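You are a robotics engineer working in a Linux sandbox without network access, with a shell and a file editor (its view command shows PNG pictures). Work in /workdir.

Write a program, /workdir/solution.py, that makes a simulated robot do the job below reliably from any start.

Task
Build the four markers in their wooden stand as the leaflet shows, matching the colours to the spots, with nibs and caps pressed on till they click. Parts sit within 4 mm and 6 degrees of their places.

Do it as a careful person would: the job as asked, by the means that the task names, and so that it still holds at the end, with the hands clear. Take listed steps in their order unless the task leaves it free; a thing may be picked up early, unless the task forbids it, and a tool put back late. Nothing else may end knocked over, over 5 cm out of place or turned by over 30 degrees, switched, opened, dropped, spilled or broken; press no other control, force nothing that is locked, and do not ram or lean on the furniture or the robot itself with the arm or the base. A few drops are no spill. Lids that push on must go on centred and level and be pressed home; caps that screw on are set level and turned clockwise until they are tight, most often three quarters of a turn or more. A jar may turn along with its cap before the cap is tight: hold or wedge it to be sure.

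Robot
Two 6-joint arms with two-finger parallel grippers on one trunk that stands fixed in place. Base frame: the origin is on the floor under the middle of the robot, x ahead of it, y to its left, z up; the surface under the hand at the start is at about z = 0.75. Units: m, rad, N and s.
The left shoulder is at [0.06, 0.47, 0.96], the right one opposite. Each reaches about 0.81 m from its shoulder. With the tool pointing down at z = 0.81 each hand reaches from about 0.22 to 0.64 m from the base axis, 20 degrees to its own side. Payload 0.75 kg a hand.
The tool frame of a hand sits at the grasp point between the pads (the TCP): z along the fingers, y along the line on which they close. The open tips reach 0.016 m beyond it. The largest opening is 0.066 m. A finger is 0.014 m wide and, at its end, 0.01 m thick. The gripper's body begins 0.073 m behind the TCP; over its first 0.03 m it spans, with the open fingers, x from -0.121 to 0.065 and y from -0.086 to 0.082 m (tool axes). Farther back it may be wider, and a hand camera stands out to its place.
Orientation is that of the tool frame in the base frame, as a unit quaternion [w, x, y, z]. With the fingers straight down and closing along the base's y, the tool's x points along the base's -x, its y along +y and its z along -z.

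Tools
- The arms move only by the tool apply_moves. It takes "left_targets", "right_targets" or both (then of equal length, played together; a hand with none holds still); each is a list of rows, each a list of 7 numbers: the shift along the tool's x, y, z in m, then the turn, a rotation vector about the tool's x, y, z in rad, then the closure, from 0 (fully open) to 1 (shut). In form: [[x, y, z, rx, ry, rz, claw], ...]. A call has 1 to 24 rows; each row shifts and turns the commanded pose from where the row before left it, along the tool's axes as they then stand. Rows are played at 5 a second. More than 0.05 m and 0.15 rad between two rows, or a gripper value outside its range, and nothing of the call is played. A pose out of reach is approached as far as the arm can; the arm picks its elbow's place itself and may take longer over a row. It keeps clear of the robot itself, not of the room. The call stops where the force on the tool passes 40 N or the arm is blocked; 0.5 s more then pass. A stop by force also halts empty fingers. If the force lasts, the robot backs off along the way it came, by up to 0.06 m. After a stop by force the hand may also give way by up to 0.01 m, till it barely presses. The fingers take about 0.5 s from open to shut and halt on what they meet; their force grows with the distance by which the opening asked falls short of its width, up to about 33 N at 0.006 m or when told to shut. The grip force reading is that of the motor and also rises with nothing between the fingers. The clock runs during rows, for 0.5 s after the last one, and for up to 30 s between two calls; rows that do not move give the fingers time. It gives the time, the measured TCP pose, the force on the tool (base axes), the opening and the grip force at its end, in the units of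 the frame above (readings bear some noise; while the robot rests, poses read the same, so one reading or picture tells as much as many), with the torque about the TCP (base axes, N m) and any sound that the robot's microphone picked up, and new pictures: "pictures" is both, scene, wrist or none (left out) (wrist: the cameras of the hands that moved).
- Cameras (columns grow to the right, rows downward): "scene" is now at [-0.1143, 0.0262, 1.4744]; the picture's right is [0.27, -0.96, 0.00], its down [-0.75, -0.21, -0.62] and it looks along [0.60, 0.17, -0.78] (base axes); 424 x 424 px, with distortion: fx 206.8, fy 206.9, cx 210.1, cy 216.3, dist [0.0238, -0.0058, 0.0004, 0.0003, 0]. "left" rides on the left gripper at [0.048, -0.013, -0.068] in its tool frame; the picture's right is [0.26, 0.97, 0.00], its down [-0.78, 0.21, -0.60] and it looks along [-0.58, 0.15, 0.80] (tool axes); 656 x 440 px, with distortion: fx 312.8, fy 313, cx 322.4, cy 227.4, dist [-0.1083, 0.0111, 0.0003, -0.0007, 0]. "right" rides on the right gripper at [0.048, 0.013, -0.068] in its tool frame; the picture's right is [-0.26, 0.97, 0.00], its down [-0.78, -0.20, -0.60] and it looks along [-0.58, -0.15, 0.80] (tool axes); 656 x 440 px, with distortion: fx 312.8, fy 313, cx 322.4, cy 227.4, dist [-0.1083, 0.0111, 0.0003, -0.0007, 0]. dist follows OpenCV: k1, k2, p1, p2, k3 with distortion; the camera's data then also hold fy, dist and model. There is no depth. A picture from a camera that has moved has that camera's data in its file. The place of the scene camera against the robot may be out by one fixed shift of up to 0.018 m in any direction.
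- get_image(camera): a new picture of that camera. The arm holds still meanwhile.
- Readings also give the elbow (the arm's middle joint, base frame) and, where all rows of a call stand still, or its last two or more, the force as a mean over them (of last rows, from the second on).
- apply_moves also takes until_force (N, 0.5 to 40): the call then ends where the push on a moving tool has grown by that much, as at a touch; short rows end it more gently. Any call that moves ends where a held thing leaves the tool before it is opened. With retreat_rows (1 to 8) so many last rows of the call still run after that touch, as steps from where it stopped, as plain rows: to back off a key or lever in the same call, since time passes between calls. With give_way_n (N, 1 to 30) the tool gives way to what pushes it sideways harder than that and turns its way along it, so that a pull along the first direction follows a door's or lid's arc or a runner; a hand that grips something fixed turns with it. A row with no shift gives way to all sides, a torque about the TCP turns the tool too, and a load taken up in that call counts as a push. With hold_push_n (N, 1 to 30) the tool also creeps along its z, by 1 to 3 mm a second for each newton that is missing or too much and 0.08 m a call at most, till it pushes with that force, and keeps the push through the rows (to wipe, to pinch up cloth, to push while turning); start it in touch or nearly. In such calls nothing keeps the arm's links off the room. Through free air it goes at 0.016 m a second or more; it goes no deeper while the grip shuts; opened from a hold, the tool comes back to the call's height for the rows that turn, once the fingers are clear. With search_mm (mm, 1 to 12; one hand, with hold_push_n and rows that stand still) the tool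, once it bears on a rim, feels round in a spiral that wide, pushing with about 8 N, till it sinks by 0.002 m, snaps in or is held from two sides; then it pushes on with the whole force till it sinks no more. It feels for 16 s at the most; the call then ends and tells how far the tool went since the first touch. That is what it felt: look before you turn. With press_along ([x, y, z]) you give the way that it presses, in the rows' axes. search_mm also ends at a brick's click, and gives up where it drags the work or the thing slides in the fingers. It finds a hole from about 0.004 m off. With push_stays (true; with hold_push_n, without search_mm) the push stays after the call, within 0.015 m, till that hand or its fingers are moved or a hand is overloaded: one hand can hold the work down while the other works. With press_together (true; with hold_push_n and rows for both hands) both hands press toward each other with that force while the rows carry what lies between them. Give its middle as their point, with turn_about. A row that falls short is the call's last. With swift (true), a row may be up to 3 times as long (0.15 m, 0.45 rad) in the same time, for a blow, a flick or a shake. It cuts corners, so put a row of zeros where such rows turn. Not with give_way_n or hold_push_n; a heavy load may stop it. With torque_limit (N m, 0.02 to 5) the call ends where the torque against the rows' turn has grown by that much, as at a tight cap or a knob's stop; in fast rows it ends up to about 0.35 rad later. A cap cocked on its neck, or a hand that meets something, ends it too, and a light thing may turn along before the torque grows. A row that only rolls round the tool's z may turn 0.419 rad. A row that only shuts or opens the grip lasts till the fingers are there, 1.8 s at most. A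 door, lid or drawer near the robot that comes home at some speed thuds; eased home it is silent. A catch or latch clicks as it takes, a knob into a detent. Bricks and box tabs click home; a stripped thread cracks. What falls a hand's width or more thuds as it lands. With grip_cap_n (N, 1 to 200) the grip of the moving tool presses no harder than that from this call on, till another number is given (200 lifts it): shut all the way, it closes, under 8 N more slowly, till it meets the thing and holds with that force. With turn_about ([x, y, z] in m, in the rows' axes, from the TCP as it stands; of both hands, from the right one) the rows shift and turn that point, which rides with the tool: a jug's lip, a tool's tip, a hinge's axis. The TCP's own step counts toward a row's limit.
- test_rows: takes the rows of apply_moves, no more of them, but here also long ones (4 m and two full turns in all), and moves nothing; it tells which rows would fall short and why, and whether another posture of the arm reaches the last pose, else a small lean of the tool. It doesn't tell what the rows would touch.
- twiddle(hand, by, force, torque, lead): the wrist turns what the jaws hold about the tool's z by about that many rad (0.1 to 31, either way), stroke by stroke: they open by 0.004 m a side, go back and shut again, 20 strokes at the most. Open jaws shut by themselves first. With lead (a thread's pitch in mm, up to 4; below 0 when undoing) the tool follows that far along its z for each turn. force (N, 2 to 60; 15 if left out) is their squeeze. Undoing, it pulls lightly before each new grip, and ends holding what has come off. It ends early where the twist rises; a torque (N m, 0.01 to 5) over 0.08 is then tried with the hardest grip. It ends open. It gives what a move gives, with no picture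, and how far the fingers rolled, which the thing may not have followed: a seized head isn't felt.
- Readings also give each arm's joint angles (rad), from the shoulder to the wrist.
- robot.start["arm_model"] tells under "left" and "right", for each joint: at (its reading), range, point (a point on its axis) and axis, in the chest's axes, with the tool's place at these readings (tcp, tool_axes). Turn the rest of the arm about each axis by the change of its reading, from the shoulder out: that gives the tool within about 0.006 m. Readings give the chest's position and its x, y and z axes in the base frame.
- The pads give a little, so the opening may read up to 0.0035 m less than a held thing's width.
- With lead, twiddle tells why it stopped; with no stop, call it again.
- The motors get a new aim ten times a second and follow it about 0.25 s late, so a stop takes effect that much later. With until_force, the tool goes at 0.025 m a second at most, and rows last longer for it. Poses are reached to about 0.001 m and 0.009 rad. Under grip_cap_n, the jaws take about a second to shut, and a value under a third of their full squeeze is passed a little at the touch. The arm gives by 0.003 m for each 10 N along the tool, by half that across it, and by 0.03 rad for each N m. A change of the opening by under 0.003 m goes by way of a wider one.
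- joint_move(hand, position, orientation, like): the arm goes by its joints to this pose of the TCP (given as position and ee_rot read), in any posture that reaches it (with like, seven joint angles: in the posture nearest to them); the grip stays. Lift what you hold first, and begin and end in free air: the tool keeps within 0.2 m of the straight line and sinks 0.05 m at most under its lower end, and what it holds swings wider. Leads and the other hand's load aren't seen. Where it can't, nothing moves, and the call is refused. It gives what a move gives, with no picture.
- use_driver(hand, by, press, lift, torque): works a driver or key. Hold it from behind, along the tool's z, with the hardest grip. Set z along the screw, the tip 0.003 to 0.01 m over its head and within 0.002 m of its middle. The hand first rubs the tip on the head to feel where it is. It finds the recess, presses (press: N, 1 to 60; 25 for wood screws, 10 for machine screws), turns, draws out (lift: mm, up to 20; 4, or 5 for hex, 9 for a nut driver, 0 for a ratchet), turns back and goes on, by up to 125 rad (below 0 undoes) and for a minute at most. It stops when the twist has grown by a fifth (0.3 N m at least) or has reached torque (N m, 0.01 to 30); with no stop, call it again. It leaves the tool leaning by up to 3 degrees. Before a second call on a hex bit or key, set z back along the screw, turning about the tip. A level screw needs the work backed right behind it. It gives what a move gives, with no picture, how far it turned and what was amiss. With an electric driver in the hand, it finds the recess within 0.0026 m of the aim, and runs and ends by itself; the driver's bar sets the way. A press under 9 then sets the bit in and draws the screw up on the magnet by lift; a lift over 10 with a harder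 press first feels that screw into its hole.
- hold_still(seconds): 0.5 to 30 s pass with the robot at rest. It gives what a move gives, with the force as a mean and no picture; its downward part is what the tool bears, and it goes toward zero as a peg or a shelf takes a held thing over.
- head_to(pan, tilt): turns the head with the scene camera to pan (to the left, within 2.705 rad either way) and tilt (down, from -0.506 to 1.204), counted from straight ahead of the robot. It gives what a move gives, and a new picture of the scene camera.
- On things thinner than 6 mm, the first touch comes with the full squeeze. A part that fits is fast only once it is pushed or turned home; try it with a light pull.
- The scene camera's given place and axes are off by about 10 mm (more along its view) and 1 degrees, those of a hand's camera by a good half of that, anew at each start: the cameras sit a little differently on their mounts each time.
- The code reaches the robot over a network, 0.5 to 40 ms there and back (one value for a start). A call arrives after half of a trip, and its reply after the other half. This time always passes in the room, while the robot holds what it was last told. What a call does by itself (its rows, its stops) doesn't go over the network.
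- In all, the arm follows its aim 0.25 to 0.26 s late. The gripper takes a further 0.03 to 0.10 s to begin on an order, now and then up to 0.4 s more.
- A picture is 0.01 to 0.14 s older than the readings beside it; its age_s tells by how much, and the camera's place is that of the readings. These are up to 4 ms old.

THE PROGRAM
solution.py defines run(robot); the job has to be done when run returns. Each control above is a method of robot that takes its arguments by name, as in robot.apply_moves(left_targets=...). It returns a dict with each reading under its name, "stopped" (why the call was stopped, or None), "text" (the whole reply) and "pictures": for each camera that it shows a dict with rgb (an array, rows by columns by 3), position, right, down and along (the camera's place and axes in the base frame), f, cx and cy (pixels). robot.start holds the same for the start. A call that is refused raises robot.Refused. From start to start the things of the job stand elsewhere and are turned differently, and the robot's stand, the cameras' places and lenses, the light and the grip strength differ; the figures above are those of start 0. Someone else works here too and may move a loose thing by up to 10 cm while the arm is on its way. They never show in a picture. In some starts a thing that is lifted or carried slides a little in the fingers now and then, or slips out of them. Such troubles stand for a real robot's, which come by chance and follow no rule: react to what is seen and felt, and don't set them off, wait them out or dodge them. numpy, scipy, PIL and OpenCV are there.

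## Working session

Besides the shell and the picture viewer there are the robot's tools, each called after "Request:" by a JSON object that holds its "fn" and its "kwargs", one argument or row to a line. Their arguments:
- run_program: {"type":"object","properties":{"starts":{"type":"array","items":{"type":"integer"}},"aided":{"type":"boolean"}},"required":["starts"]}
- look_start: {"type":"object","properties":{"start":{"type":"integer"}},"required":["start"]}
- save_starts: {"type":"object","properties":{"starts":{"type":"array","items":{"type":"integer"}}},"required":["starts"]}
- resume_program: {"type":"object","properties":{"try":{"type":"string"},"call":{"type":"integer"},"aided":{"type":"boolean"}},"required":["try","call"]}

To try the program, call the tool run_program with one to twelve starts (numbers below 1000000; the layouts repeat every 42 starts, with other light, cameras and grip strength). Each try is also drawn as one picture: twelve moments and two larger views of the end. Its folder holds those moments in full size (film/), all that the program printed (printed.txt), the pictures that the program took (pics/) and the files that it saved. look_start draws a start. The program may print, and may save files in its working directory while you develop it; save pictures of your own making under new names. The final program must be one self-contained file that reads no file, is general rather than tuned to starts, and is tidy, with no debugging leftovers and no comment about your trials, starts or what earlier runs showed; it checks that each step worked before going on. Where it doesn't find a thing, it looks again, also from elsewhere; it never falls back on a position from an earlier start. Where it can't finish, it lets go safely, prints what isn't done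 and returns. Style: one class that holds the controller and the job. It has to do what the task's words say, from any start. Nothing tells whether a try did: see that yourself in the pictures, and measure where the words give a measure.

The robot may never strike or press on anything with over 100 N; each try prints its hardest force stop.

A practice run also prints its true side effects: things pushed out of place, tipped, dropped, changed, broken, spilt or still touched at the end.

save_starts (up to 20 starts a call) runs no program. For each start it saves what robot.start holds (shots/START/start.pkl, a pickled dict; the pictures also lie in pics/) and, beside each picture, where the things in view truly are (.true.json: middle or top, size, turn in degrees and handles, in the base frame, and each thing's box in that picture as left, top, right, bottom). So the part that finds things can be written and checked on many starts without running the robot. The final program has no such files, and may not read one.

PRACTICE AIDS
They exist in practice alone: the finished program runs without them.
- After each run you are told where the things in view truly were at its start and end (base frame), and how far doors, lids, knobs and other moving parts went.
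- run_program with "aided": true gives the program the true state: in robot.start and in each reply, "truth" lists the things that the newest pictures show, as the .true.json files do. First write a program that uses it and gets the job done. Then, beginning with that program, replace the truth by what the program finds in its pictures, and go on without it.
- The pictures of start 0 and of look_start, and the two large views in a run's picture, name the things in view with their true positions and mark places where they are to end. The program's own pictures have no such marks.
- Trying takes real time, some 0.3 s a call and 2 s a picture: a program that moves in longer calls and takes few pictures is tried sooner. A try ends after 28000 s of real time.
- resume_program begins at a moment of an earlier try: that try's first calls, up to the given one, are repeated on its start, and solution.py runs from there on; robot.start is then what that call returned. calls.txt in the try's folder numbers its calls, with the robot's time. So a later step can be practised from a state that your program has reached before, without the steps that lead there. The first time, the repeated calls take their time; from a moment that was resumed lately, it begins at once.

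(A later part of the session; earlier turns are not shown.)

View /tmp/m.jpg

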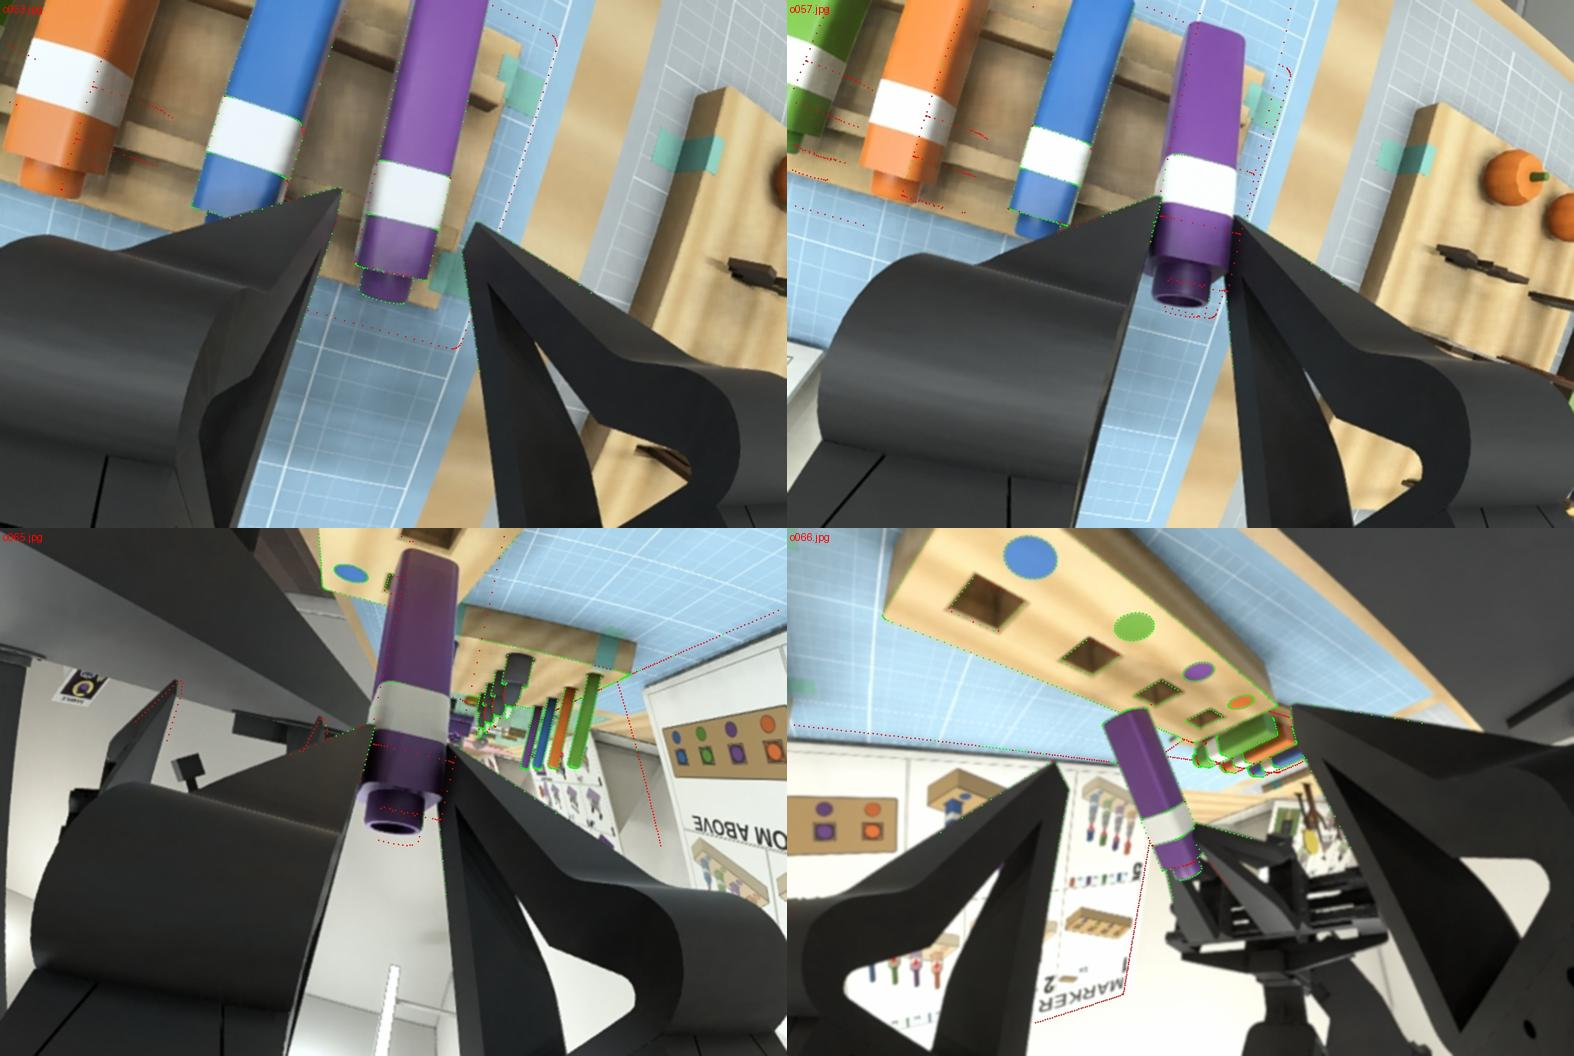

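```bash
cd /workdir; ls; wc -l src/*; cat dev/mk.sh; cat src/a_head.py
```

```text
crop.py
dev
lay.pkl
lay.py
lay2.py
mont.py
pics
runs
shots
solution.py
src
start0
  479 src/a_head.py
  220 src/b_filter.py
  149 src/c_see.py
  319 src/d_move.py
  337 src/e_job.py
 1504 total
#!/bin/bash
# mk.sh [dev tail files]
cd /workdir/src; cat a_head.py b_filter.py c_see.py d_move.py e_job.py > /workdir/solution.py
for f in "$@"; do cat /workdir/dev/$f >> /workdir/solution.py; done
python -c "import ast;ast.parse(open('/workdir/solution.py').read())"
"""Builds the four markers of the kit in their wooden stand.

One Kalman filter holds the errors of both arms and their cameras and the pose of every thing of
the kit. It is fed by fitting the outlines of the things to the pictures of the hand cameras.
The arms are steered joint by joint, allowing for their sag and play.
"""
import math
from contextlib import suppress
from functools import cache
from itertools import permutations, product
from types import SimpleNamespace

import cv2
import numpy as np
from numpy.linalg import inv, norm, solve
from scipy.spatial.transform import Rotation

MM, DEG = 1e-3, np.pi / 180
TABLE = 0.75
UP = np.array([0.0, 0.0, 1.0])


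class Record(SimpleNamespace):
    """Named values; records are the same only if they are one and the same."""
    __eq__, __ne__, __hash__ = object.__eq__, object.__ne__, object.__hash__


# ---------------------------------------------------------------------------------- rigid motions


def turn(vector):
    """The rotation matrix of a rotation vector."""
    angle = math.hypot(*vector)
    x, y, z = (float(part) / (angle or 1) for part in vector)
    s, c = math.sin(angle), math.cos(angle)
    k = 1 - c
    return np.array([[c + k * x * x, k * x * y - s * z, k * x * z + s * y],
                     [k * x * y + s * z, c + k * y * y, k * y * z - s * x],
                     [k * x * z - s * y, k * y * z + s * x, c + k * z * z]])


def pose(position=(0, 0, 0), axes=np.eye(3)):
    T = np.zeros((4, 4))
    T[:3, :3], T[:3, 3], T[3, 3] = axes, position, 1
    return T


def motion(step):
    """The pose made by a shift and a rotation vector."""
    return pose(step[:3], turn(step[3:]))


def step_between(A, B):
    """Shift and rotation vector from pose A to pose B, in the axes of A."""
    T = inv(A) @ B
    return np.r_[T[:3, 3], Rotation.from_matrix(T[:3, :3]).as_rotvec()]


def shifted(A, B):
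    """Whether two poses differ by more than a plan allows for."""
    step = step_between(A, B)
    return norm(step[:3]) > 8 * MM or norm(step[3:]) > 7 * DEG


def upright(position=(0, 0, 0), yaw=0.0):
    return pose(position, turn(UP * yaw))


def raised(T, height):
    return pose(UP * height) @ T


def yaw_of(T):
    return np.arctan2(T[1, 0] - T[0, 1], T[0, 0] + T[1, 1])


def apply(T, points):
    """Points in the base of one pose, or of each of a stack of poses."""
    moved = np.asarray(points) @ np.swapaxes(T[..., :3, :3], -1, -2)
    return moved + (T[:3, 3] if T.ndim == 2 else T[..., None, :3, 3])


def adjoint(T):
    R = T[:3, :3]
    return np.block([[R, np.cross(T[:3, 3], R.T).T], [np.zeros((3, 3)), R]])


def tool_axes(yaw, tilt):
    """Fingers down, swung forward by tilt with the camera below them, then turned by yaw."""
    return turn(UP * yaw) @ turn([0, np.pi - tilt, 0])


def ramp(x, zero, one):
    return np.clip((x - zero) / (one - zero), 0, 1)


# --------------------------------------------------------------------------------------- the arms

SHOULDER = {"left": np.array([0.06, 0.47, 0.96]), "right": np.array([0.06, -0.47, 0.96])}
JOINT_SIGNS = {"left": np.array([-1, 1, 1, -1, 1, -1]), "right": np.ones(6)}
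CAMERA_MOUNT = {"left": [0.0474, -0.0127, -0.0682, -0.5438, -0.4179, 1.2641],
                "right": [0.0474, 0.0127, -0.0682, -0.4481, -0.5825, 1.7593]}
JOINT_RANGE = np.array([[-3.05, -1.81, 0.035, -3.05, -1.83, -3.05],
                        [3.05, 1.22, 3.1, 3.05, 2.19, 3.05]])
JOINT_AXES = np.eye(3)[[2, 1, 1, 2, 1, 2]]
UPPER_ARM, FOREARM, HAND = np.array([0.06, 0, 0.3]), 0.3, 0.1997
FULL_OPENING, LEAST_BEND, WRIST_BEND = 0.066, 0.35, 0.25
DRIFT = np.array([1.2, 1.2, 1.5, 2, 2, 2]) * 1e-3


def chain(side, q):
    """The tool's pose, each joint's axis and a point on it, and the weight's lever about it."""
    R, place, axes, points = np.eye(3), SHOULDER[side], [], []
    for axis, angle, link in zip(JOINT_AXES, q, (0 * UP, UPPER_ARM, FOREARM * UP, 0 * UP, 0 * UP, HAND * UP)):
        R = R @ turn(axis * angle)
        axes.append(R @ axis)
        points.append(place)
        place = place + R @ link
    axes, points = np.array(axes), np.array(points)
    masses = ((1.2, points[2], 2), (1.0, points[3], 3), (0.9, place - 0.1 * R[:, 2] - 0.01 * R[:, 0], 6))
    levers = sum(kg * (at - points) * (np.arange(6) < joints)[:, None] for kg, at, joints in masses)
    load = levers[:, 0] * axes[:, 1] - levers[:, 1] * axes[:, 0]
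    return Record(T=pose(place, R), axes=axes, points=points, load=load)


def joints_for(side, T, near=np.zeros(6)):
    """The joint angles for tool poses, in the wrist posture closest to near; NaN out of reach."""
    x, y, z = np.moveaxis(T[..., :3, 3] - HAND * T[..., :3, 2] - SHOULDER[side], -1, 0)
    upper, kink = norm(UPPER_ARM), np.arctan2(UPPER_ARM[0], UPPER_ARM[2])
    cosine = (x * x + y * y + z * z - upper ** 2 - FOREARM ** 2) / (2 * upper * FOREARM)
    elbow, waist = np.arccos(np.where(abs(cosine) < 1, cosine, np.nan)), np.arctan2(y, x)
    lean = np.arctan2(np.hypot(x, y), z) - np.arctan2(FOREARM * np.sin(elbow), upper + FOREARM * cosine)
    sin, cos, sin0, cos0 = np.sin(lean + elbow), np.cos(lean + elbow), np.sin(waist), np.cos(waist)
    forearm = np.stack([cos * cos0, cos * sin0, -sin, -sin0, cos0, 0 * sin, sin * cos0, sin * sin0, cos], -1)
    M = np.moveaxis(forearm.reshape(*T.shape[:-2], 3, 3) @ T[..., :3, :3], (-2, -1), (0, 1))
    one, other = (np.stack([waist, lean - kink, elbow + kink, np.arctan2(s * M[1, 2], s * M[0, 2]),
                            s * np.arccos(np.clip(M[2, 2], -1, 1)), np.arctan2(s * M[2, 1], -s * M[2, 0])], -1)
                  for s in (1, -1))
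    return np.where((norm(one - near, axis=-1) <= norm(other - near, axis=-1))[..., None], one, other)


def route(start, end):
    """Joint waypoints, none far from the last. The forearm rolls only while the wrist is bent."""
    def bent(q, sign):
        return np.r_[q[:4], sign * max(sign * q[4], WRIST_BEND), q[5]]

    last = np.copysign(1, end[4])
    first = last if abs(start[4]) < WRIST_BEND else np.sign(start[4])
    stops = [start, bent(start, first), bent(end, last), end]
    if first != last:
        middle = start + (end - start) * start[4] / (start[4] - end[4])
        stops[2:2] = [bent(middle, first), bent(middle, last)]
    return [q for a, b in zip(stops, stops[1:]) if abs(b - a).max() > 1e-6
            for q in np.linspace(a, b, 2 + int(abs(b - a).max() / 1.1))[1:]] or [end]


def joint_lag(load, heading):
    """How far each joint comes to rest beyond its command: sag by weight, less friction."""
    sag = np.array([0, 1.5, 0, 0, -1, 0]) + np.array([0, 22, 8, 100, 75, 0]) * load
    friction = np.array([2.7, 7.5, 5.5, 4, 4, 5.5]) + np.array([0, 12, 3.5, 25, 25, 0]) * abs(load)
    return (sag - heading * friction) * 1e-3


# ----------------------------------------------------------------------------------------- shapes

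ORANGE, PURPLE, GREEN, BLUE, VIVID, WOOD, DARK, WHITE, OWN, SHADE = range(10)
COLOUR_NAMES = ("orange", "purple", "green", "blue")
AROUND = np.array([[np.cos(a), np.sin(a)] for a in (np.arange(32) + 0.5) * np.pi / 16])


def ring(z, half_x, half_y=None, corner=None):
    """A rounded rectangle at height z, or a circle."""
    half_y, corner = half_y or half_x, corner or half_x
    outline = np.sign(AROUND) * [half_x - corner, half_y - corner] + 1.002 * corner * AROUND
    return np.c_[outline, np.full(len(AROUND), z)]


def edge_samples(start, end, normals, colours):
    """Rows of point, direction, the normals and colours of the faces on both sides, and length."""
    length = norm(end - start)
    count = int(np.ceil(length / (3 * MM)))
    return [[*(start + (k + 0.5) / count * (end - start)), *(end - start) / length,
             *normals[0], *normals[1], *colours, length / count] for k in range(count)]


def loft(*levels):
    """A shape through outlines in mm, each given with the colour of the faces above it."""
    V = np.array([outline for outline, _ in levels], float) * MM
    colours = [levels[0][1]] + [colour for _, colour in levels]
    before = np.roll(V, 1, axis=1)
    sides = np.cross((V - before)[1:] + (V - before)[:-1], np.diff(V + before, axis=0))
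    sides /= norm(sides, axis=2, keepdims=True)
    flat = np.tile(UP, (1, V.shape[1], 1))
    N = np.concatenate([-flat, sides, flat])
    edges, solids = [], []
    for k, outline in enumerate(V):
        tall = k + 1 < len(V) and V[k + 1, 0, 2] - outline[0, 2] > 1.5 * MM
        for j, corner in enumerate(outline):
            edges += edge_samples(before[k, j], corner, N[k:k + 2, j], colours[k:k + 2])
            if tall:
                edges += edge_samples(V[k + 1, j], corner, N[k + 1, [j, (j + 1) % len(outline)]],
                                      2 * [colours[k + 1]])
        if tall:
            walls = np.c_[sides[k], np.sum(sides[k] * outline, 1)][::1 if len(outline) < 8 else 2]
            solids.append(np.vstack([walls, [*UP, V[k + 1, 0, 2]], [*-UP, -outline[0, 2]]]))
    low, high = V.min((0, 1)), V.max((0, 1))
    return Record(edges=np.array(edges), solids=solids, middle=(low + high) / 2, radius=norm(high - low) / 2)


def wooden_block(half_x, half_y, height):
    """Its sides merge with their shadow, so only the outline of its top is fitted."""
    return loft((ring(0, half_x, half_y, 3.3), SHADE), (ring(height - 0.4, half_x, half_y, 3.3), WOOD),
                (ring(height, half_x - 0.4, half_y - 0.4, 2.9), WOOD))


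def stand_shape():
    shape = wooden_block(110, 37.5, 36)
    square = np.array([[1, 1, 0], [1, -1, 0], [-1, -1, 0], [-1, 1, 0]]) * 10.5 * MM
    for places, rim, colours in ((SPOTS, ring(0.1, 8.95) * MM, (WOOD, VIVID)), (HOLES, square, (SHADE, WOOD))):
        for place, (start, end) in product(places, zip(np.roll(rim, 1, axis=0), rim)):
            shape.edges = np.vstack([shape.edges, edge_samples(place + start, place + end, (UP, UP), colours)])
    return shape


def finger_shape(sign):
    """A finger with its tip on y = 0; only the flanks near the tip are exact enough to be fitted."""
    levels = []
    for z, back, front, inner, outer in FINGER_SECTIONS:
        corners = np.array([[front, inner, z], [front, outer, z], [back, outer, z], [back, inner, z]])
        levels.append(((corners * [1, sign, 1])[::sign], DARK))
    shape = loft(*levels)
    shape.edges = shape.edges[shape.edges[:, 2] > -18 * MM]
    return shape


def palm_shape():
    return loft((ring(-260, 38, 38, 10), DARK), (ring(-140, 38, 38, 10), DARK),
                (ring(-140, 95, 87, 60) - [27, 0, 0], DARK), (ring(-73, 95, 87, 60) - [27, 0, 0], DARK))


FINGER_SECTIONS = ((-68, -28, 30, 4, 26), (-48, -26, 32, 4.5, 26), (-34, -20, 17.5, 4.7, 23),
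                   (-19, -14.0, 14.0, 3.25, 16.3), (15, -2.0, 7.9, 0, 1.5))
SPOTS = np.array([[x, -21.5, 36] for x in (-81, -27, 27, 81)]) * MM
HOLES = np.array([[x, 8, 36] for x in (-81, -27, 27, 81)]) * MM
RACK_TOP = 24.7 * MM
RACK_COLUMNS = np.array([-75, -25, 25, 75]) * MM
RACK_ROWS = {"cap": (-60 * MM, 20 * MM), "nib": (0, 20 * MM), "cartridge": (60 * MM, 5 * MM)}
SHAPES = {
    "stand": stand_shape(),
    "rack": wooden_block(79.8, 94.8, RACK_TOP / MM),
    "leaflet": loft((ring(0, 2, 213, 1), WHITE), (ring(312, 2, 213, 1), WHITE)),
    "barrel": loft((ring(0, 9.4, 9.4, 3.1), OWN), (ring(0.5, 9.9, 9.9, 3.6), OWN),
                   (ring(51.8, 9.9, 9.9, 3.6), WHITE), (ring(66, 9.9, 9.9, 3.6), OWN),
                   (ring(79.8, 9.9, 9.9, 3.6), OWN), (ring(79.8, 7.35), OWN), (ring(87, 7.35), OWN),
                   (ring(88, 6.35), OWN)),
    "cartridge": loft((ring(0, 3), OWN), (ring(1.9, 4.9), OWN), (ring(92.1, 4.9), OWN), (ring(94, 3), OWN)),
    "nib": loft((ring(0, 10.05), DARK), (ring(25.7, 10.05), DARK), (ring(25.7, 6.3), DARK), (ring(36, 6.3), DARK),
                (ring(44.2, 2.9), WHITE), (ring(49, 2.5), WHITE), (ring(54, 0.6), WHITE)),
    "cap": loft((ring(0, 9.9), OWN), (ring(36, 9.9), OWN), (ring(38, 7.9), OWN)),
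}

LENGTH = {"barrel": 88 * MM, "cartridge": 94 * MM, "nib": 54 * MM, "cap": 38 * MM}
RADIUS = {"barrel": 10 * MM, "cartridge": 5 * MM, "nib": 10 * MM, "cap": 10 * MM}
COLOUR_BAND = {"barrel": 52 * MM, "cartridge": 94 * MM, "nib": 36 * MM, "cap": 38 * MM}


def probes(kind):
    """Points of a thing with the colour that they should show (weight > 0) or should not."""
    if kind == "stand":
        rows = [(*spot, VIVID, 4) for spot in SPOTS]
        rows += [(x * MM, y * MM, 36 * MM, WOOD, 1) for x in (-102, -54, 0, 54, 102) for y in (-25, 0, 25)]
        rows += [(x * MM, y * MM, 0, WOOD, -1) for x, y in product((-130, 0, 130), (-60, 0, 60)) if x or y]
    elif kind == "leaflet":
        rows = [(0, y * MM, z * MM, WHITE, 1) for y in range(-200, 201, 40) for z in (14, 24)]
        rows += [(0, y * MM, z * MM, WHITE, -1) for y in range(-200, 201, 40) for z in (-4, -14)]
        rows += [(0, sign * y * MM, z * MM, WHITE, weight) for sign in (-1, 1) for z in (20, 60)
                 for y, weight in ((180, 1), (205, 1), (222, -1), (245, -1))]
    elif kind == "rack":
        rows = [(RACK_ROWS[part][0], y, z * MM, colour, 3) for y in RACK_COLUMNS for part, z, colour in
                (("cap", 48, VIVID), ("nib", 42, DARK), ("cartridge", 65, VIVID))]
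        rows += [(x * MM, y * MM, 25 * MM, WOOD, 1) for x in (-70, -30, 30) for y in (-50, 0, 50)]
    else:
        band, wide = COLOUR_BAND[kind], RADIUS[kind] + 7 * MM
        rows = [(0, 0, z, OWN, 2) for z in np.linspace(0.12, 0.88, 5) * band]
        rows += [(x, 0, z, OWN, -1) for x in (-wide, wide) for z in (0.2 * band, 0.8 * band)]
        rows += {"barrel": [(0, 0, 59 * MM, WHITE, 2), (0, 0, 75 * MM, OWN, 2)],
                 "nib": [(0, 0, 48 * MM, WHITE, 2)]}.get(kind, [])
    return np.array(rows)


def laid(kind, middle, yaw):
    """The pose of a part that lies with its middle at a point."""
    return upright(middle, yaw) @ motion([0, 0, 0, np.pi / 2, 0, 0]) @ pose(-LENGTH[kind] / 2 * UP)


def top_of(part):
    return max(apply(part.T, [0 * UP, LENGTH[part.kind] * UP])[:, 2]) + RADIUS[part.kind] * (abs(part.T[2, 2]) < 0.5)


def name_of(thing):
    return f"{COLOUR_NAMES[thing.colour]} {thing.kind}" if thing.colour < VIVID else thing.kind


def make_seat(parent, base, hole=None, gate=0, entry=0, drops=(0,)):
    """A place for a part. Over it lie: a tight fit at gate, a first touch at entry, heights to let go."""
    return Record(parent=parent, base=base, hole=hole, gate=gate, entry=entry, drops=drops)


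def seat_pose(seat):
    return seat.parent.T @ seat.base if seat.parent else seat.base


def part_balls(kind):
    radius = RADIUS[kind]
    return np.array([(0, 0, z, radius) for z in np.linspace(radius, LENGTH[kind] - radius, 7)])


@cache
def gripper_balls(side, opening):
    """Balls (x, y, z, radius) in the tool's frame that cover the hand."""
    sections, balls = np.array(FINGER_SECTIONS, float), []
    for z in (11, 5, -2, -10, -19, -30, -42, -55):
        back, front, inner, outer = (np.interp(z, sections[:, 0], sections[:, k]) for k in range(1, 5))
        radius = max(5, (outer - inner) / 2)
        balls += [(x, sign * (opening / MM / 2 + inner + radius), z, radius)
                  for x in (back + radius, (back + front) / 2, front - radius) for sign in (1, -1)]
    camera_y = -14 if side == "left" else 14
    balls += [(52, camera_y, -76, 16), (32, camera_y, -84, 10)]
    balls += [(x, y, -93, 20) for x in (-8, 8) for y in range(-66, 67, 22)]
    balls += [(x, y, -116, 19) for x in (-104, -86) for y in (-8, 8)] + [(-55, 0, -118, 18)]
    balls += [(0, 0, z, 36) for z in (-130, -165, -200)]
    return np.array(balls) * MM


# --------------------------------------------------------------------------------------- pictures


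def make_view(picture):
    """A picture with its lens and, for each pixel, how well it fits each colour."""
    image = cv2.GaussianBlur(picture["rgb"].astype(np.float32) / 255, (0, 0), 0.6)
    hue, sat, val = cv2.split(cv2.cvtColor(image, cv2.COLOR_RGB2HSV))

    def near(centre, width):
        return ramp(abs((hue - centre + 180) % 360 - 180), width + 8, width) * ramp(val, 0.08, 0.16)

    # The mat is a paler blue than the blue parts, and bright light washes all colours out.
    bluish = (near(208, 16) > 0.5) & (sat > 0.08) & (val > 0.45)
    mat = np.median(sat[bluish]) if bluish.sum() > 8000 else 0.25
    rich = sat + 0.08 * ramp(val, 0.9, 1)
    shaded = 0.4 * near(270, 65) * ramp(val, 0.5, 0.4)
    redder = np.clip(27 + 5 * ramp(val, 0.98, 1) - hue, -9, 6) / 60
    maps = [near(20, 13) * ramp(rich + redder, 0.45, 0.55),
            np.maximum(near(297, 36) * ramp(rich, 0.2, 0.3), shaded), near(96, 24) * ramp(rich, 0.3, 0.42),
            np.maximum(near(219, 14) * ramp(sat, mat + 0.08, mat + 0.18), shaded)]
    maps += [np.max(maps, 0), near(40, 20) * ramp(rich, 0.08, 0.16) * ramp(sat, 0.65, 0.55),
             ramp(val, 0.62, 0.45) * ramp(sat * val, 0.18, 0.11), ramp(sat, 0.35, 0.18) * ramp(val, 0.35, 0.5)]
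    lens = np.array([[picture["f"], 0, picture["cx"]], [0, picture["fy"], picture["cy"]], [0, 0, 1]])
    return Record(image=image, maps=np.array(maps, np.float32), lens=lens, dist=np.array(picture["dist"], float))


def project(view, points):
    """Pixels of points given in the camera's axes."""
    x, y = np.moveaxis(points[..., :2] / np.maximum(points[..., 2:], MM), -1, 0)
    r2 = np.minimum(x * x + y * y, 3.5)
    k1, k2, p1, p2, k3 = view.dist
    gain = 1 + r2 * (k1 + r2 * (k2 + r2 * k3))
    bent = np.stack([x * gain + 2 * p1 * x * y + p2 * (r2 + 2 * x * x),
                     y * gain + 2 * p2 * x * y + p1 * (r2 + 2 * y * y)], -1)
    return bent * np.diag(view.lens)[:2] + view.lens[:2, 2]


def in_picture(view, pixels):
    return np.all((pixels > 4) & (pixels < np.array(view.image.shape[1::-1]) - 5), axis=-1)


def on_level(view, eye, pixels, z):
    """Where the rays of the pixels from the camera pose eye meet the height z."""
    flat = cv2.undistortPoints(np.array(pixels, float).reshape(-1, 1, 2), view.lens, view.dist)[:, 0]
    rays = np.c_[flat, np.ones(len(flat))] @ eye[:3, :3].T
    return eye[:3, 3] + rays * ((z - eye[2, 3]) / np.minimum(rays[:, 2:], -0.01))


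def sample(image, pixels):
    return cv2.remap(image, pixels.astype(np.float32), None, cv2.INTER_LINEAR, borderMode=cv2.BORDER_REPLICATE)


def blobs(view, colour):
    """The pixels of each patch of a colour."""
    _, labels, stats, _ = cv2.connectedComponentsWithStats((view.maps[colour] > 0.5).astype(np.uint8))
    patches = []
    for label, (x, y, width, height, area) in enumerate(stats):
        if label and area >= 15:
            patches.append(np.argwhere(labels[y:y + height, x:x + width] == label)[:, ::-1] + [x, y])
    return patches


def hidden(eye, points, things):
    """Which points the things hide from the place eye."""
    covered = np.zeros(len(points), bool)
    rays = points - eye
    for thing in things:
        middle = apply(thing.T, thing.shape.middle) - eye
        along = np.clip(rays @ middle / np.sum(rays * rays, 1), 0, 1)
        close = np.flatnonzero(~covered & (norm(along[:, None] * rays - middle, axis=1) < thing.shape.radius))
        if not len(close):
            continue
        start, ways = (eye - thing.T[:3, 3]) @ thing.T[:3, :3], rays[close] @ thing.T[:3, :3]
        for walls in thing.shape.solids:
            rate = ways @ walls[:, :3].T + 1e-12
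            reach = (walls[:, 3] - 0.4 * MM - walls[:, :3] @ start) / rate
            enter = np.where(rate < 0, reach, 0).max(1, initial=0)
            covered[close] |= enter < np.where(rate > 0, reach, 1).min(1, initial=1)
    return covered


def visible_edges(view, eye, thing, things):
    """The outline of a thing as the camera at pose eye should see it."""
    E, seen = thing.shape.edges, inv(eye) @ thing.T
    sight = inv(seen)[:3, 3] - E[:, :3]
    sight /= norm(sight, axis=1, keepdims=True)
    first, second = np.sum(sight * E[:, 6:9], 1), np.sum(sight * E[:, 9:12], 1)
    rim = (first > 0) != (second > 0)
    border = (first > 0.1) & (second > 0.1) & (E[:, 12] != E[:, 13])
    flipped = np.where(rim, second > 0, np.isin(E[:, 13], (OWN, VIVID)) | np.isin(E[:, 12], (WHITE, SHADE)))
    colours = np.where(flipped, E[:, 13], E[:, 12]).astype(int)
    keep = np.flatnonzero((rim | border) & (colours != SHADE))
    points = apply(seen, E[keep, :3])
    keep = keep[(points[:, 2] > 0.5 * norm(points[:, :2], axis=1)) & in_picture(view, project(view, points))]
    keep = keep[~hidden(eye[:3, 3], apply(thing.T, E[keep, :3]), things)]
    E, flipped, colours = E[keep], flipped[keep], colours[keep]
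    pixels = project(view, apply(seen, E[:, :3]))
    tangents = (project(view, apply(seen, E[:, :3] + 1e-4 * E[:, 3:6])) - pixels) * 1e4
    scale = norm(tangents, axis=1) + 1e-9
    return Record(points=E[:, :3], pixels=pixels, length=scale * E[:, 14],
                  normals=tangents[:, ::-1] * [1, -1] * (np.where(flipped, -1, 1) / scale)[:, None],
                  colours=np.where(colours == OWN, thing.colour, colours))


def group_edges(view, eye, group, things):
    """The outlines of several things as one, in the axes of the first."""
    members = [visible_edges(view, eye, thing, things) for thing in group]
    for edges, thing in zip(members, group):
        edges.points = apply(inv(group[0].T) @ thing.T, edges.points)
    return Record(**{key: np.concatenate([vars(edges)[key] for edges in members]) for key in vars(members[0])})


def find_edges(view, edges, reach):
    """Adds, for each outline point, the four best steps of colour across it within reach pixels."""
    offsets = np.arange(-reach - 3, reach + 3.1, 0.5)
    across = edges.pixels[:, None] + offsets[:, None] * edges.normals[:, None]
    along = (edges.normals[:, ::-1] * [1, -1])[:, None]
    profile = sum(sample(view.image, across + k * along) for k in (-1, 0, 1)) / 3
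    slope = norm(profile[:, 2:] - profile[:, :-2], axis=2)
    fit = np.zeros(across.shape[:2])
    for colour in set(edges.colours):
        fit[edges.colours == colour] = sample(view.maps[colour], across[edges.colours == colour])
    before, peak, after = slope[:, 4:-6], slope[:, 5:-5], slope[:, 6:-4]
    bright = profile.max(2) + 0.01
    alike = np.where(edges.colours[:, None] == WOOD, ramp(bright[:, 10:-2] / bright[:, 2:-10], 0.75, 0.92), 1)
    score = (((peak >= before) & (peak > after)) * peak ** 2 / (peak ** 2 + 0.04 ** 2)
             * (0.03 + 0.97 * fit[:, 2:-10]) * (1 - 0.85 * fit[:, 10:-2] * alike))
    where = offsets[6:-6] + np.clip(0.25 * (before - after) / np.minimum(before - 2 * peak + after, -1e-9), -1, 1)
    best = np.argsort(-score, axis=1)[:, :4]
    edges.found, edges.score = np.take_along_axis(where, best, 1), np.take_along_axis(score, best, 1)


def edge_errors(view, seen, edges, blur):
    """Distance to the found edges, its weight, and its change with a step of the thing."""
    points = apply(seen, edges.points)
    pixels = project(view, points)
    gain = np.stack([np.sum((project(view, points + 1e-5 * axis) - pixels) * edges.normals, 1) * 1e5
                     for axis in seen[:3, :3].T], 1)
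    errors = edges.found - np.sum((pixels - edges.pixels) * edges.normals, 1)[:, None]
    weights = edges.score * np.exp(-0.5 * (errors / blur) ** 2)
    total = weights.sum(1)
    return (np.sum(weights * errors, 1) / (total + 1e-9), total / (total + 0.1),
            np.c_[gain, np.cross(edges.points, gain)])
```

```bash
cd /workdir; cat src/b_filter.py src/c_see.py
```

```text
GOOD_FIT, SURE_FIT = 0.5, 0.62


def spread(shift, tilt, lift=None, spin=None):
    """Standard deviations of a pose, from mm and degrees."""
    return np.r_[np.array([shift, shift, shift if lift is None else lift]) * MM,
                 np.array([tilt, tilt, tilt if spin is None else spin]) * DEG]


# How exactly parts sit in their seats.
IN_RACK, IN_STAND, ON_BARREL = spread(0.4, 0.6, 0.1, 0), spread(0.4, 0.15, 0.3, 1), spread(0.2, 0.1, 0.4, 0)

# Ways to hold a part: tilt of the fingers against its axis in degrees, then height on the part and
# distance beyond the TCP in mm.
GRIPS = {
    "barrel": [*product((60, 70, 80, 90), (46, 58, 69), [8]), *product((20, 35, 50), [69], [2])],
    "cartridge": [*product((15, 25, 35, 45, 55), (70, 84), [2]), *product((60, 75, 90), [66], [13])],
    "nib": [*product((15, 25, 35, 45, 55), [23], [2]), *product((60, 75), [17], [8])],
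    "cap": [*product((15, 25, 35, 45, 55), [25], [2]), *product((60, 75), [22], [8])],
}
DROPS = {"barrel": (0, 8, 16), "cartridge": (18, 28, 42), "nib": (0,), "cap": (0,)}
PRESSED = ("nib", "cap")
LIFT = {"barrel": 45 * MM, "cartridge": 30 * MM, "nib": 25 * MM, "cap": 25 * MM}
# Heights in mm of each part's lower end: in a finished marker, where it meets a tight fit on its way
# there, and where it first meets anything.
SEATS = {"barrel": (8, 36, 36), "cartridge": (8, 88, 88), "nib": (80, 88, 102), "cap": (105.7, 134, 134)}
NO_PLAN = Record(merit=-np.inf)


def best_of(plans):
    return max([NO_PLAN, *plans], key=lambda plan: plan.merit)


class Setback(Exception):
    """A step that did not work out."""


class MarkerBuilder:
    def __init__(self, robot):
        self.robot, self.reply, self.clicks = robot, robot.start, 0
        self.setbacks = Setback, robot.Refused
        self.forget()

    def forget(self):
        """Starts with no knowledge but the last readings."""
        self.state, self.covariance = np.zeros(0), np.zeros((0, 0))
        self.frames, self.parts, self.calibrated, self.caution = [], [], False, 1
        self.mat = self.stand = self.rack = self.tray = self.leaflet = self.hole_colours = None
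        self.arms = [self.add_arm(side) for side in SHOULDER]
        self.read(self.reply)
        for arm in self.arms:
            arm.command = self.command_for(arm, arm.q)

    # ---------------------------------------------------------------------------------- the filter

    def add_slots(self, deviations):
        slots = len(self.state) + np.arange(len(deviations))
        self.state = np.pad(self.state, (0, len(slots)))
        self.covariance = np.pad(self.covariance, (0, len(slots)))
        self.covariance[slots, slots] = np.square(deviations)
        return slots

    def add_frame(self, kind, parent, base, deviations, shape=None, colour=VIVID):
        frame = Record(kind=kind, parent=parent, base=base, slots=self.add_slots(deviations), T=None,
                       shape=shape, colour=colour, lost=False, seen=None)
        self.frames.append(frame)
        return frame

    def add_arm(self, side):
        arm = Record(kind="arm", side=side, parent=None, shape=None, held=None, T=None, q=np.zeros(6),
                     command=None, heading=np.zeros(6), trim=np.zeros((2, 6)), opening=FULL_OPENING,
                     offsets=self.add_slots([0.02, 0.015, 0.015, 0.04, 0.04, 0.06]),
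                     flex=self.add_slots([0, 0.006, 0.012, 0.05, 0.05, 0]), drift=self.add_slots(DRIFT))
        self.frames.append(arm)
        arm.camera = self.add_frame("camera", arm, motion(CAMERA_MOUNT[side]), spread(3.6, 0.3, 6, 0.4))
        arm.fingers = [self.add_frame("finger", arm, pose(), spread(0.15, 0.1), finger_shape(sign), DARK)
                       for sign in (1, -1)]
        arm.palm = self.add_frame("palm", arm, pose(), np.zeros(6), palm_shape())
        return arm

    def joint_error(self, arm, load):
        """True joint angles less their readings."""
        return self.state[arm.offsets] + self.state[arm.flex] * load + self.state[arm.drift]

    def refresh(self):
        """Works out every frame's pose T in the base frame."""
        def locate(frame):
            if frame.T is None:
                step = self.state[frame.slots]
                frame.T = frame.base @ motion(step) if step.any() else frame.base.copy()
                if frame.parent:
                    frame.T = locate(frame.parent) @ frame.T
            return frame.T

        for frame in self.frames:
            frame.T = None
        for arm in self.arms:
            arm.chain = chain(arm.side, arm.q + self.joint_error(arm, arm.load))
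            arm.T = arm.chain.T
        for frame in self.frames:
            locate(frame)

    def sensitivity(self, frame):
        """The twist of a frame, about the base's origin, for each entry of the state."""
        if frame is None:
            return np.zeros((6, len(self.state)))
        J = self.sensitivity(frame.parent)
        if frame.kind == "arm":
            screws = np.c_[np.cross(frame.chain.points, frame.chain.axes), frame.chain.axes].T
            J[:, frame.offsets], J[:, frame.drift], J[:, frame.flex] = screws, screws, screws * frame.load
        else:
            J[:, frame.slots] = adjoint(frame.T)
        return J

    def relative_sensitivity(self, frame, other):
        return adjoint(inv(frame.T)) @ (self.sensitivity(frame) - self.sensitivity(other))

    def absorb(self, H, information):
        """Shrinks the covariance by a measurement that the state has already followed."""
        PH = self.covariance @ H.T
        self.covariance -= PH @ solve(np.eye(len(H)) + information @ H @ PH, information) @ PH.T
        self.covariance = (self.covariance + self.covariance.T) / 2
        for frame in self.frames:
            if frame.kind != "arm":
                frame.base = frame.base @ motion(self.state[frame.slots])
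                self.state[frame.slots] = 0

    def loosen(self, thing, deviations, axes=None):
        """Allows for a thing having moved, along its own axes or the given ones."""
        M = np.eye(6) if axes is None else np.kron(np.eye(2), thing.T[:3, :3].T @ axes)
        self.covariance[np.ix_(thing.slots, thing.slots)] += M @ np.diag(np.square(deviations)) @ M.T

    def put(self, thing, parent, base, deviations, axes=None):
        """Forgets where a thing was and sets it anew on a parent frame."""
        thing.parent, thing.base, thing.lost = parent, base, False
        self.covariance[thing.slots, :] = self.covariance[:, thing.slots] = 0
        self.refresh()
        self.loosen(thing, deviations, axes)

    def read(self, reply):
        """Takes in the readings; the errors that no model explains fade as a joint travels."""
        self.reply = reply
        self.clicks += any(word in str(reply.get("heard")) for word in ("snap", "click"))
        for arm in self.arms:
            q = np.delete(reply[arm.side + "_joint angles"], 2) * JOINT_SIGNS[arm.side]
            kept = np.exp(-abs(q - arm.q) / 0.3 - 0.1 * (abs(q - arm.q) > 1e-3))
            self.state[arm.drift] *= kept
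            self.covariance[arm.drift, :] *= kept[:, None]
            self.covariance[:, arm.drift] *= kept
            self.covariance[arm.drift, arm.drift] += (1 - kept ** 2) * DRIFT ** 2
            arm.q, arm.load, arm.width = q, chain(arm.side, q).load, reply[arm.side + "_width"]
            for finger, sign in zip(arm.fingers, (1, -1)):
                finger.base[1, 3] += sign * (arm.width - getattr(finger, "width", 0)) / 2
                finger.width = arm.width
        self.refresh()

    # -------------------------------------------------------------------------------------- seeing

    def solids(self):
        return [frame for frame in self.frames if frame.shape and not frame.lost]

    def doubt(self, thing, camera):
        """The standard deviation, across the line of sight, of where a camera expects a thing."""
        H, sight = self.relative_sensitivity(thing, camera)[:3], (inv(thing.T) @ camera.T)[:3, 3]
        H = np.cross(sight / norm(sight), H.T).T
        return np.sqrt(np.linalg.eigvalsh(H @ self.covariance @ H.T)[-1])

    def match(self, view, thing, least=GOOD_FIT, guess=None):
        """Fits a thing's outline to a picture, from a guessed pose if given, and keeps a good fit.

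        Returns the share of the outline that was found, or None if too little of it is in view.
        """
        camera, before = view.camera, self.state.copy()
        screens = [solid for solid in self.solids() if solid is not camera.parent.palm]
        blur, share = None, None
        if guess is not None:
            H = self.relative_sensitivity(thing, camera)
            PH = self.covariance @ H.T
            self.state = before + PH @ solve(H @ PH + np.diag(spread(1, 1) ** 2), step_between(thing.T, guess))
            self.refresh()
            blur = 20
        while blur is None or blur > 0.8:
            # While the search is wide, the parts that a thing bears help to hold it on course.
            borne = [part for part in self.parts if part.parent is thing and (blur or 0) > 5]
            edges = group_edges(view, camera.T, [thing, *borne], screens)
            if edges.length.sum() < 40:
                share = None
                break
            H = self.relative_sensitivity(thing, camera)
            PH = self.covariance @ H.T
            S = H @ PH
            if blur is None:
                edges.found = edges.score = np.zeros((len(edges.points), 1))
                J = edge_errors(view, inv(camera.T) @ thing.T, edges, 1)[2]
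                blur = np.clip(3 * np.sqrt(np.percentile(np.sum(J @ S * J, 1), 85)), 3, 26)
                continue
            blur = max(blur / 2, 0.8)
            find_edges(view, edges, int(2.5 * blur) + 2)
            for _ in range(3):
                error, weight, J = edge_errors(view, inv(camera.T) @ thing.T, edges, blur)
                share = np.average(weight, weights=edges.length)
                weight = weight * np.minimum(edges.length / 6, 1) / blur ** 2
                # The outline may look wider or narrower as a whole, and no model is exact.
                common = J.T @ weight / (weight.sum() + 1 / 0.25 ** 2)
                A = J.T @ (J * weight[:, None]) - np.outer(common, J.T @ weight)
                b = J.T @ (weight * error) - common * (weight @ error)
                damping = inv(np.eye(6) + A * spread(0.1, 0.05) ** 2)
                A, b = damping @ A, damping @ b
                dual = solve(np.eye(6) + A @ S, b + A @ H @ (self.state - before))
                self.state = before + PH @ dual
                self.refresh()
        if share is not None and dual @ S @ dual > 30:
            share = 0.0
        if share is not None and share >= least:
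            self.absorb(H, A)
        else:
            self.state = before
            self.refresh()
        return share

    def picture(self, arm):
        view = make_view(self.robot.get_image(camera=arm.side)["pictures"][arm.side])
        view.camera = arm.camera
        return view

    def unsettle(self, thing, shift, angle):
        """Allows for a slide over the table, or between the pads, by mm and degrees."""
        if thing.parent in self.arms:
            self.loosen(thing, np.array([shift * MM, 0, shift * MM, 0, angle * DEG, 0]), thing.parent.T[:3, :3])
        else:
            self.loosen(thing, spread(shift, 0, 0, angle), np.eye(3))

    def follow(self, view, thing):
        """Like match, but tries again with more leeway; False if the thing is not there."""
        if norm(thing.T[:3, 3] - view.camera.T[:3, 3]) > 0.48 or self.doubt(thing, view.camera) > 7 * MM:
            return None
        share = self.match(view, thing)
        if share is None or share >= GOOD_FIT:
            return share and True
        if thing is not self.rack and thing.parent in (None, *self.arms):
            covariance = self.covariance.copy()
            self.unsettle(thing, 8, 8)
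            if (self.match(view, thing, SURE_FIT) or 0) >= SURE_FIT:
                return True
            self.covariance = covariance
        return False if share < 0.3 else None

    def look(self, arm):
        """Takes a picture and corrects all that it shows. Each thing's seen tells the outcome."""
        view = self.picture(arm)
        for block in (self.rack, self.stand):
            block.seen = None if block.lost else self.follow(view, block)
            if block.lost or block.seen is False or self.doubt(block, arm.camera) > 7 * MM:
                block.seen = self.find(view, block) or block.seen
        for part in self.parts:
            part.seen = None if part.lost else self.follow(view, part)
            if part.seen is False and part.parent is None and self.calibrated:
                part.seen = self.find(view, part)
        view.eye = arm.camera.T
        return view

    def colour_at(self, view, points, colours):
        """How well the places show the colours; not a number where they cannot be seen."""
        local = apply(inv(view.camera.T), points)
        pixels = project(view, local)
        shown = in_picture(view, pixels) & (local[..., 2] > 0)
        shown[shown] = ~hidden(view.camera.T[:3, 3], points[shown], view.camera.parent.fingers)
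        columns, rows = np.moveaxis(np.where(shown[..., None], pixels + 0.5, 0).astype(int), -1, 0)
        return np.where(shown, view.maps[colours, rows, columns], np.nan)

    def block_guesses(self, view, marks):
        """Poses of a block that put two of its marks on two coloured patches."""
        patches = [on_level(view, view.camera.T, patch, TABLE + marks[0, 2])
                   for colour in range(4) for patch in blobs(view, colour)]
        centres = [patch.mean(0) for patch in patches if np.ptp(patch, axis=0).max() < 0.06]
        for (a, b), (m, n) in product(permutations(centres, 2), zip(marks, marks[1:])):
            if abs(norm(b - a) / norm(n - m) - 1) < 0.13:
                T = upright(yaw=np.arctan2(*(b - a)[1::-1]) - np.arctan2(*(n - m)[1::-1]))
                yield pose((a + b) / 2 - apply(T, (m + n) / 2), T[:3, :3])

    def part_guesses(self, view, part):
        """Poses of a part, lying or standing, on each patch of its colour."""
        middle = COLOUR_BAND[part.kind] / 2
        others = [other for other in self.parts if other is not part and not other.lost
                  and other.colour == part.colour]
        for patch in blobs(view, part.colour):
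            centre = on_level(view, view.camera.T, patch, TABLE + RADIUS[part.kind] + 8 * MM).mean(0)
            if hidden(view.camera.T[:3, 3], centre[None], others)[0]:
                continue
            for yaw in np.arange(36) * 10 * DEG:
                yield upright(centre, yaw) @ motion([0, 0, 0, np.pi / 2, 0, 0]) @ pose(-middle * UP)
            centre = on_level(view, view.camera.T, patch, TABLE + middle).mean(0)
            yield pose(centre - middle * UP)

    def find(self, view, thing):
        """Searches a whole picture for a thing. It stays as it was if it is not found."""
        if thing.kind == "stand":
            guesses = self.block_guesses(view, SPOTS)
        elif thing.kind == "rack":
            guesses = self.block_guesses(view, np.array([[RACK_ROWS["cap"][0], y, 45 * MM] for y in RACK_COLUMNS]))
        else:
            guesses = self.part_guesses(view, thing)
        guesses = np.array([T for T in guesses if self.within_kit(T[:3, 3])]).reshape(-1, 4, 4)
        marks = probes(thing.kind)
        colours = np.where(marks[:, 3] == OWN, thing.colour, marks[:, 3]).astype(int)
        if thing is self.stand and self.hole_colours:
            colours[:4] = self.hole_colours
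        fits = self.colour_at(view, apply(guesses, marks[:, :3]), colours)
        scores = np.nansum((2 * fits - 1) * marks[:, 4], 1) / abs(marks[:, 4]).sum()
        shown = np.isfinite(fits[:, marks[:, 4] > 0]).mean(1) > 0.9
        likely = [k for k in np.argsort(-scores) if scores[k] > 0.5 and shown[k]][:4]
        kept = thing.parent, thing.base, thing.lost, self.covariance.copy()

        def attempt(k, anew, keep):
            if anew:
                lying = spread(80, 12, 15, 20) if self.calibrated else spread(80, 1.5, 8, 20)
                deviations = lying if guesses[k][2, 2] < 0.5 else spread(80, 0.05, 0.2, 20)
                self.put(thing, None, guesses[k], deviations, np.eye(3))
            least = 0.83 - 0.3 * scores[k]
            return (self.match(view, thing, least if keep else np.inf, guesses[k]) or 0) - least

        ways = [] if thing.lost or thing in self.parts else [False]
        for anew in ways + [True] * (not ways or (thing is self.stand and self.calibrated)):
            if likely and attempt(max(likely, key=lambda k: attempt(k, anew, False)), anew, True) >= 0:
                return True
        thing.parent, thing.base, thing.lost, self.covariance = kept
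        self.refresh()
        return False

    def find_mat(self, picture):
        """The corners of the kit's pale blue mat, roughly, from the head's picture."""
        view = make_view(picture)
        bright = view.image.max(2) > 0.5
        red, green, blue = cv2.split(view.image / np.median(view.image[bright], 0))
        bluish = cv2.morphologyEx((bright & (red < 0.88 * blue) & (green < blue) & (red < green)).astype(np.uint8),
                                  cv2.MORPH_OPEN, np.ones((3, 3)))
        eye = pose(picture["position"], np.c_[picture["right"], picture["down"], picture["along"]])
        points = on_level(view, eye, np.argwhere(bluish)[:, ::-1], TABLE)[:, :2] if bluish.any() else np.zeros((0, 2))
        points = points[(points[:, 0] > 0.1) & (norm(points, axis=1) < 1)]
        return np.percentile(points, [2, 98], axis=0) if len(points) > 500 else None

    def within_kit(self, point):
        """Other kits lie to both sides, and the leaflet shows pictures of this one."""
        near_mat = np.all((point[:2] > self.mat[0] - 0.12) & (point[:2] < self.mat[1] + 0.06))
        return near_mat and (self.leaflet is None or apply(inv(self.leaflet.T), point)[0] < 0)

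    def find_leaflet(self, views):
        """The leaflet leans behind the kit: a white board whose foot borders on mat or wood."""
        marks, best = probes("leaflet"), np.array([self.rack.T[0, 3] + 0.15, self.stand.T[1, 3], 0])
        for view in views:
            hsv = cv2.cvtColor(view.image, cv2.COLOR_RGB2HSV)
            view.paper = (1 - 2 * ramp(hsv[..., 1], 0.08, 0.16)) * (hsv[..., 2] > 0.35)
        for step, counts in (([12 * MM, 30 * MM, 3 * DEG], (9, 7, 4)), ([3 * MM, 8 * MM, 0.8 * DEG], (4, 4, 4))):
            places = best + np.array(list(product(*(range(-n, n + 1) for n in counts)))) * step
            poses = np.array([upright([x, y, TABLE], yaw) for x, y, yaw in places]) @ motion([0, 0, 0, 0, 0.53, 0])
            points, score = apply(poses, marks[:, :3]), 0
            for view in views:
                pixels = project(view, apply(inv(view.eye), points))
                score += (sample(view.paper, pixels) * in_picture(view, pixels)) @ marks[:, 4]
            best = places[np.argmax(score)]
        self.leaflet = self.add_frame("leaflet", None, poses[np.argmax(score)], np.zeros(6), SHAPES["leaflet"])
        self.refresh()

    def read_colours(self, view, places):
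        """Which of the four colours each of four places shows, or None if that is not clear."""
        fits = np.array([self.colour_at(view, places, colour) for colour in range(4)])
        order = max(permutations(range(4)), key=lambda order: np.nansum(fits[order, range(4)]))
        return order if np.sum(fits[order, range(4)] > 0.4) >= 3 else None
```

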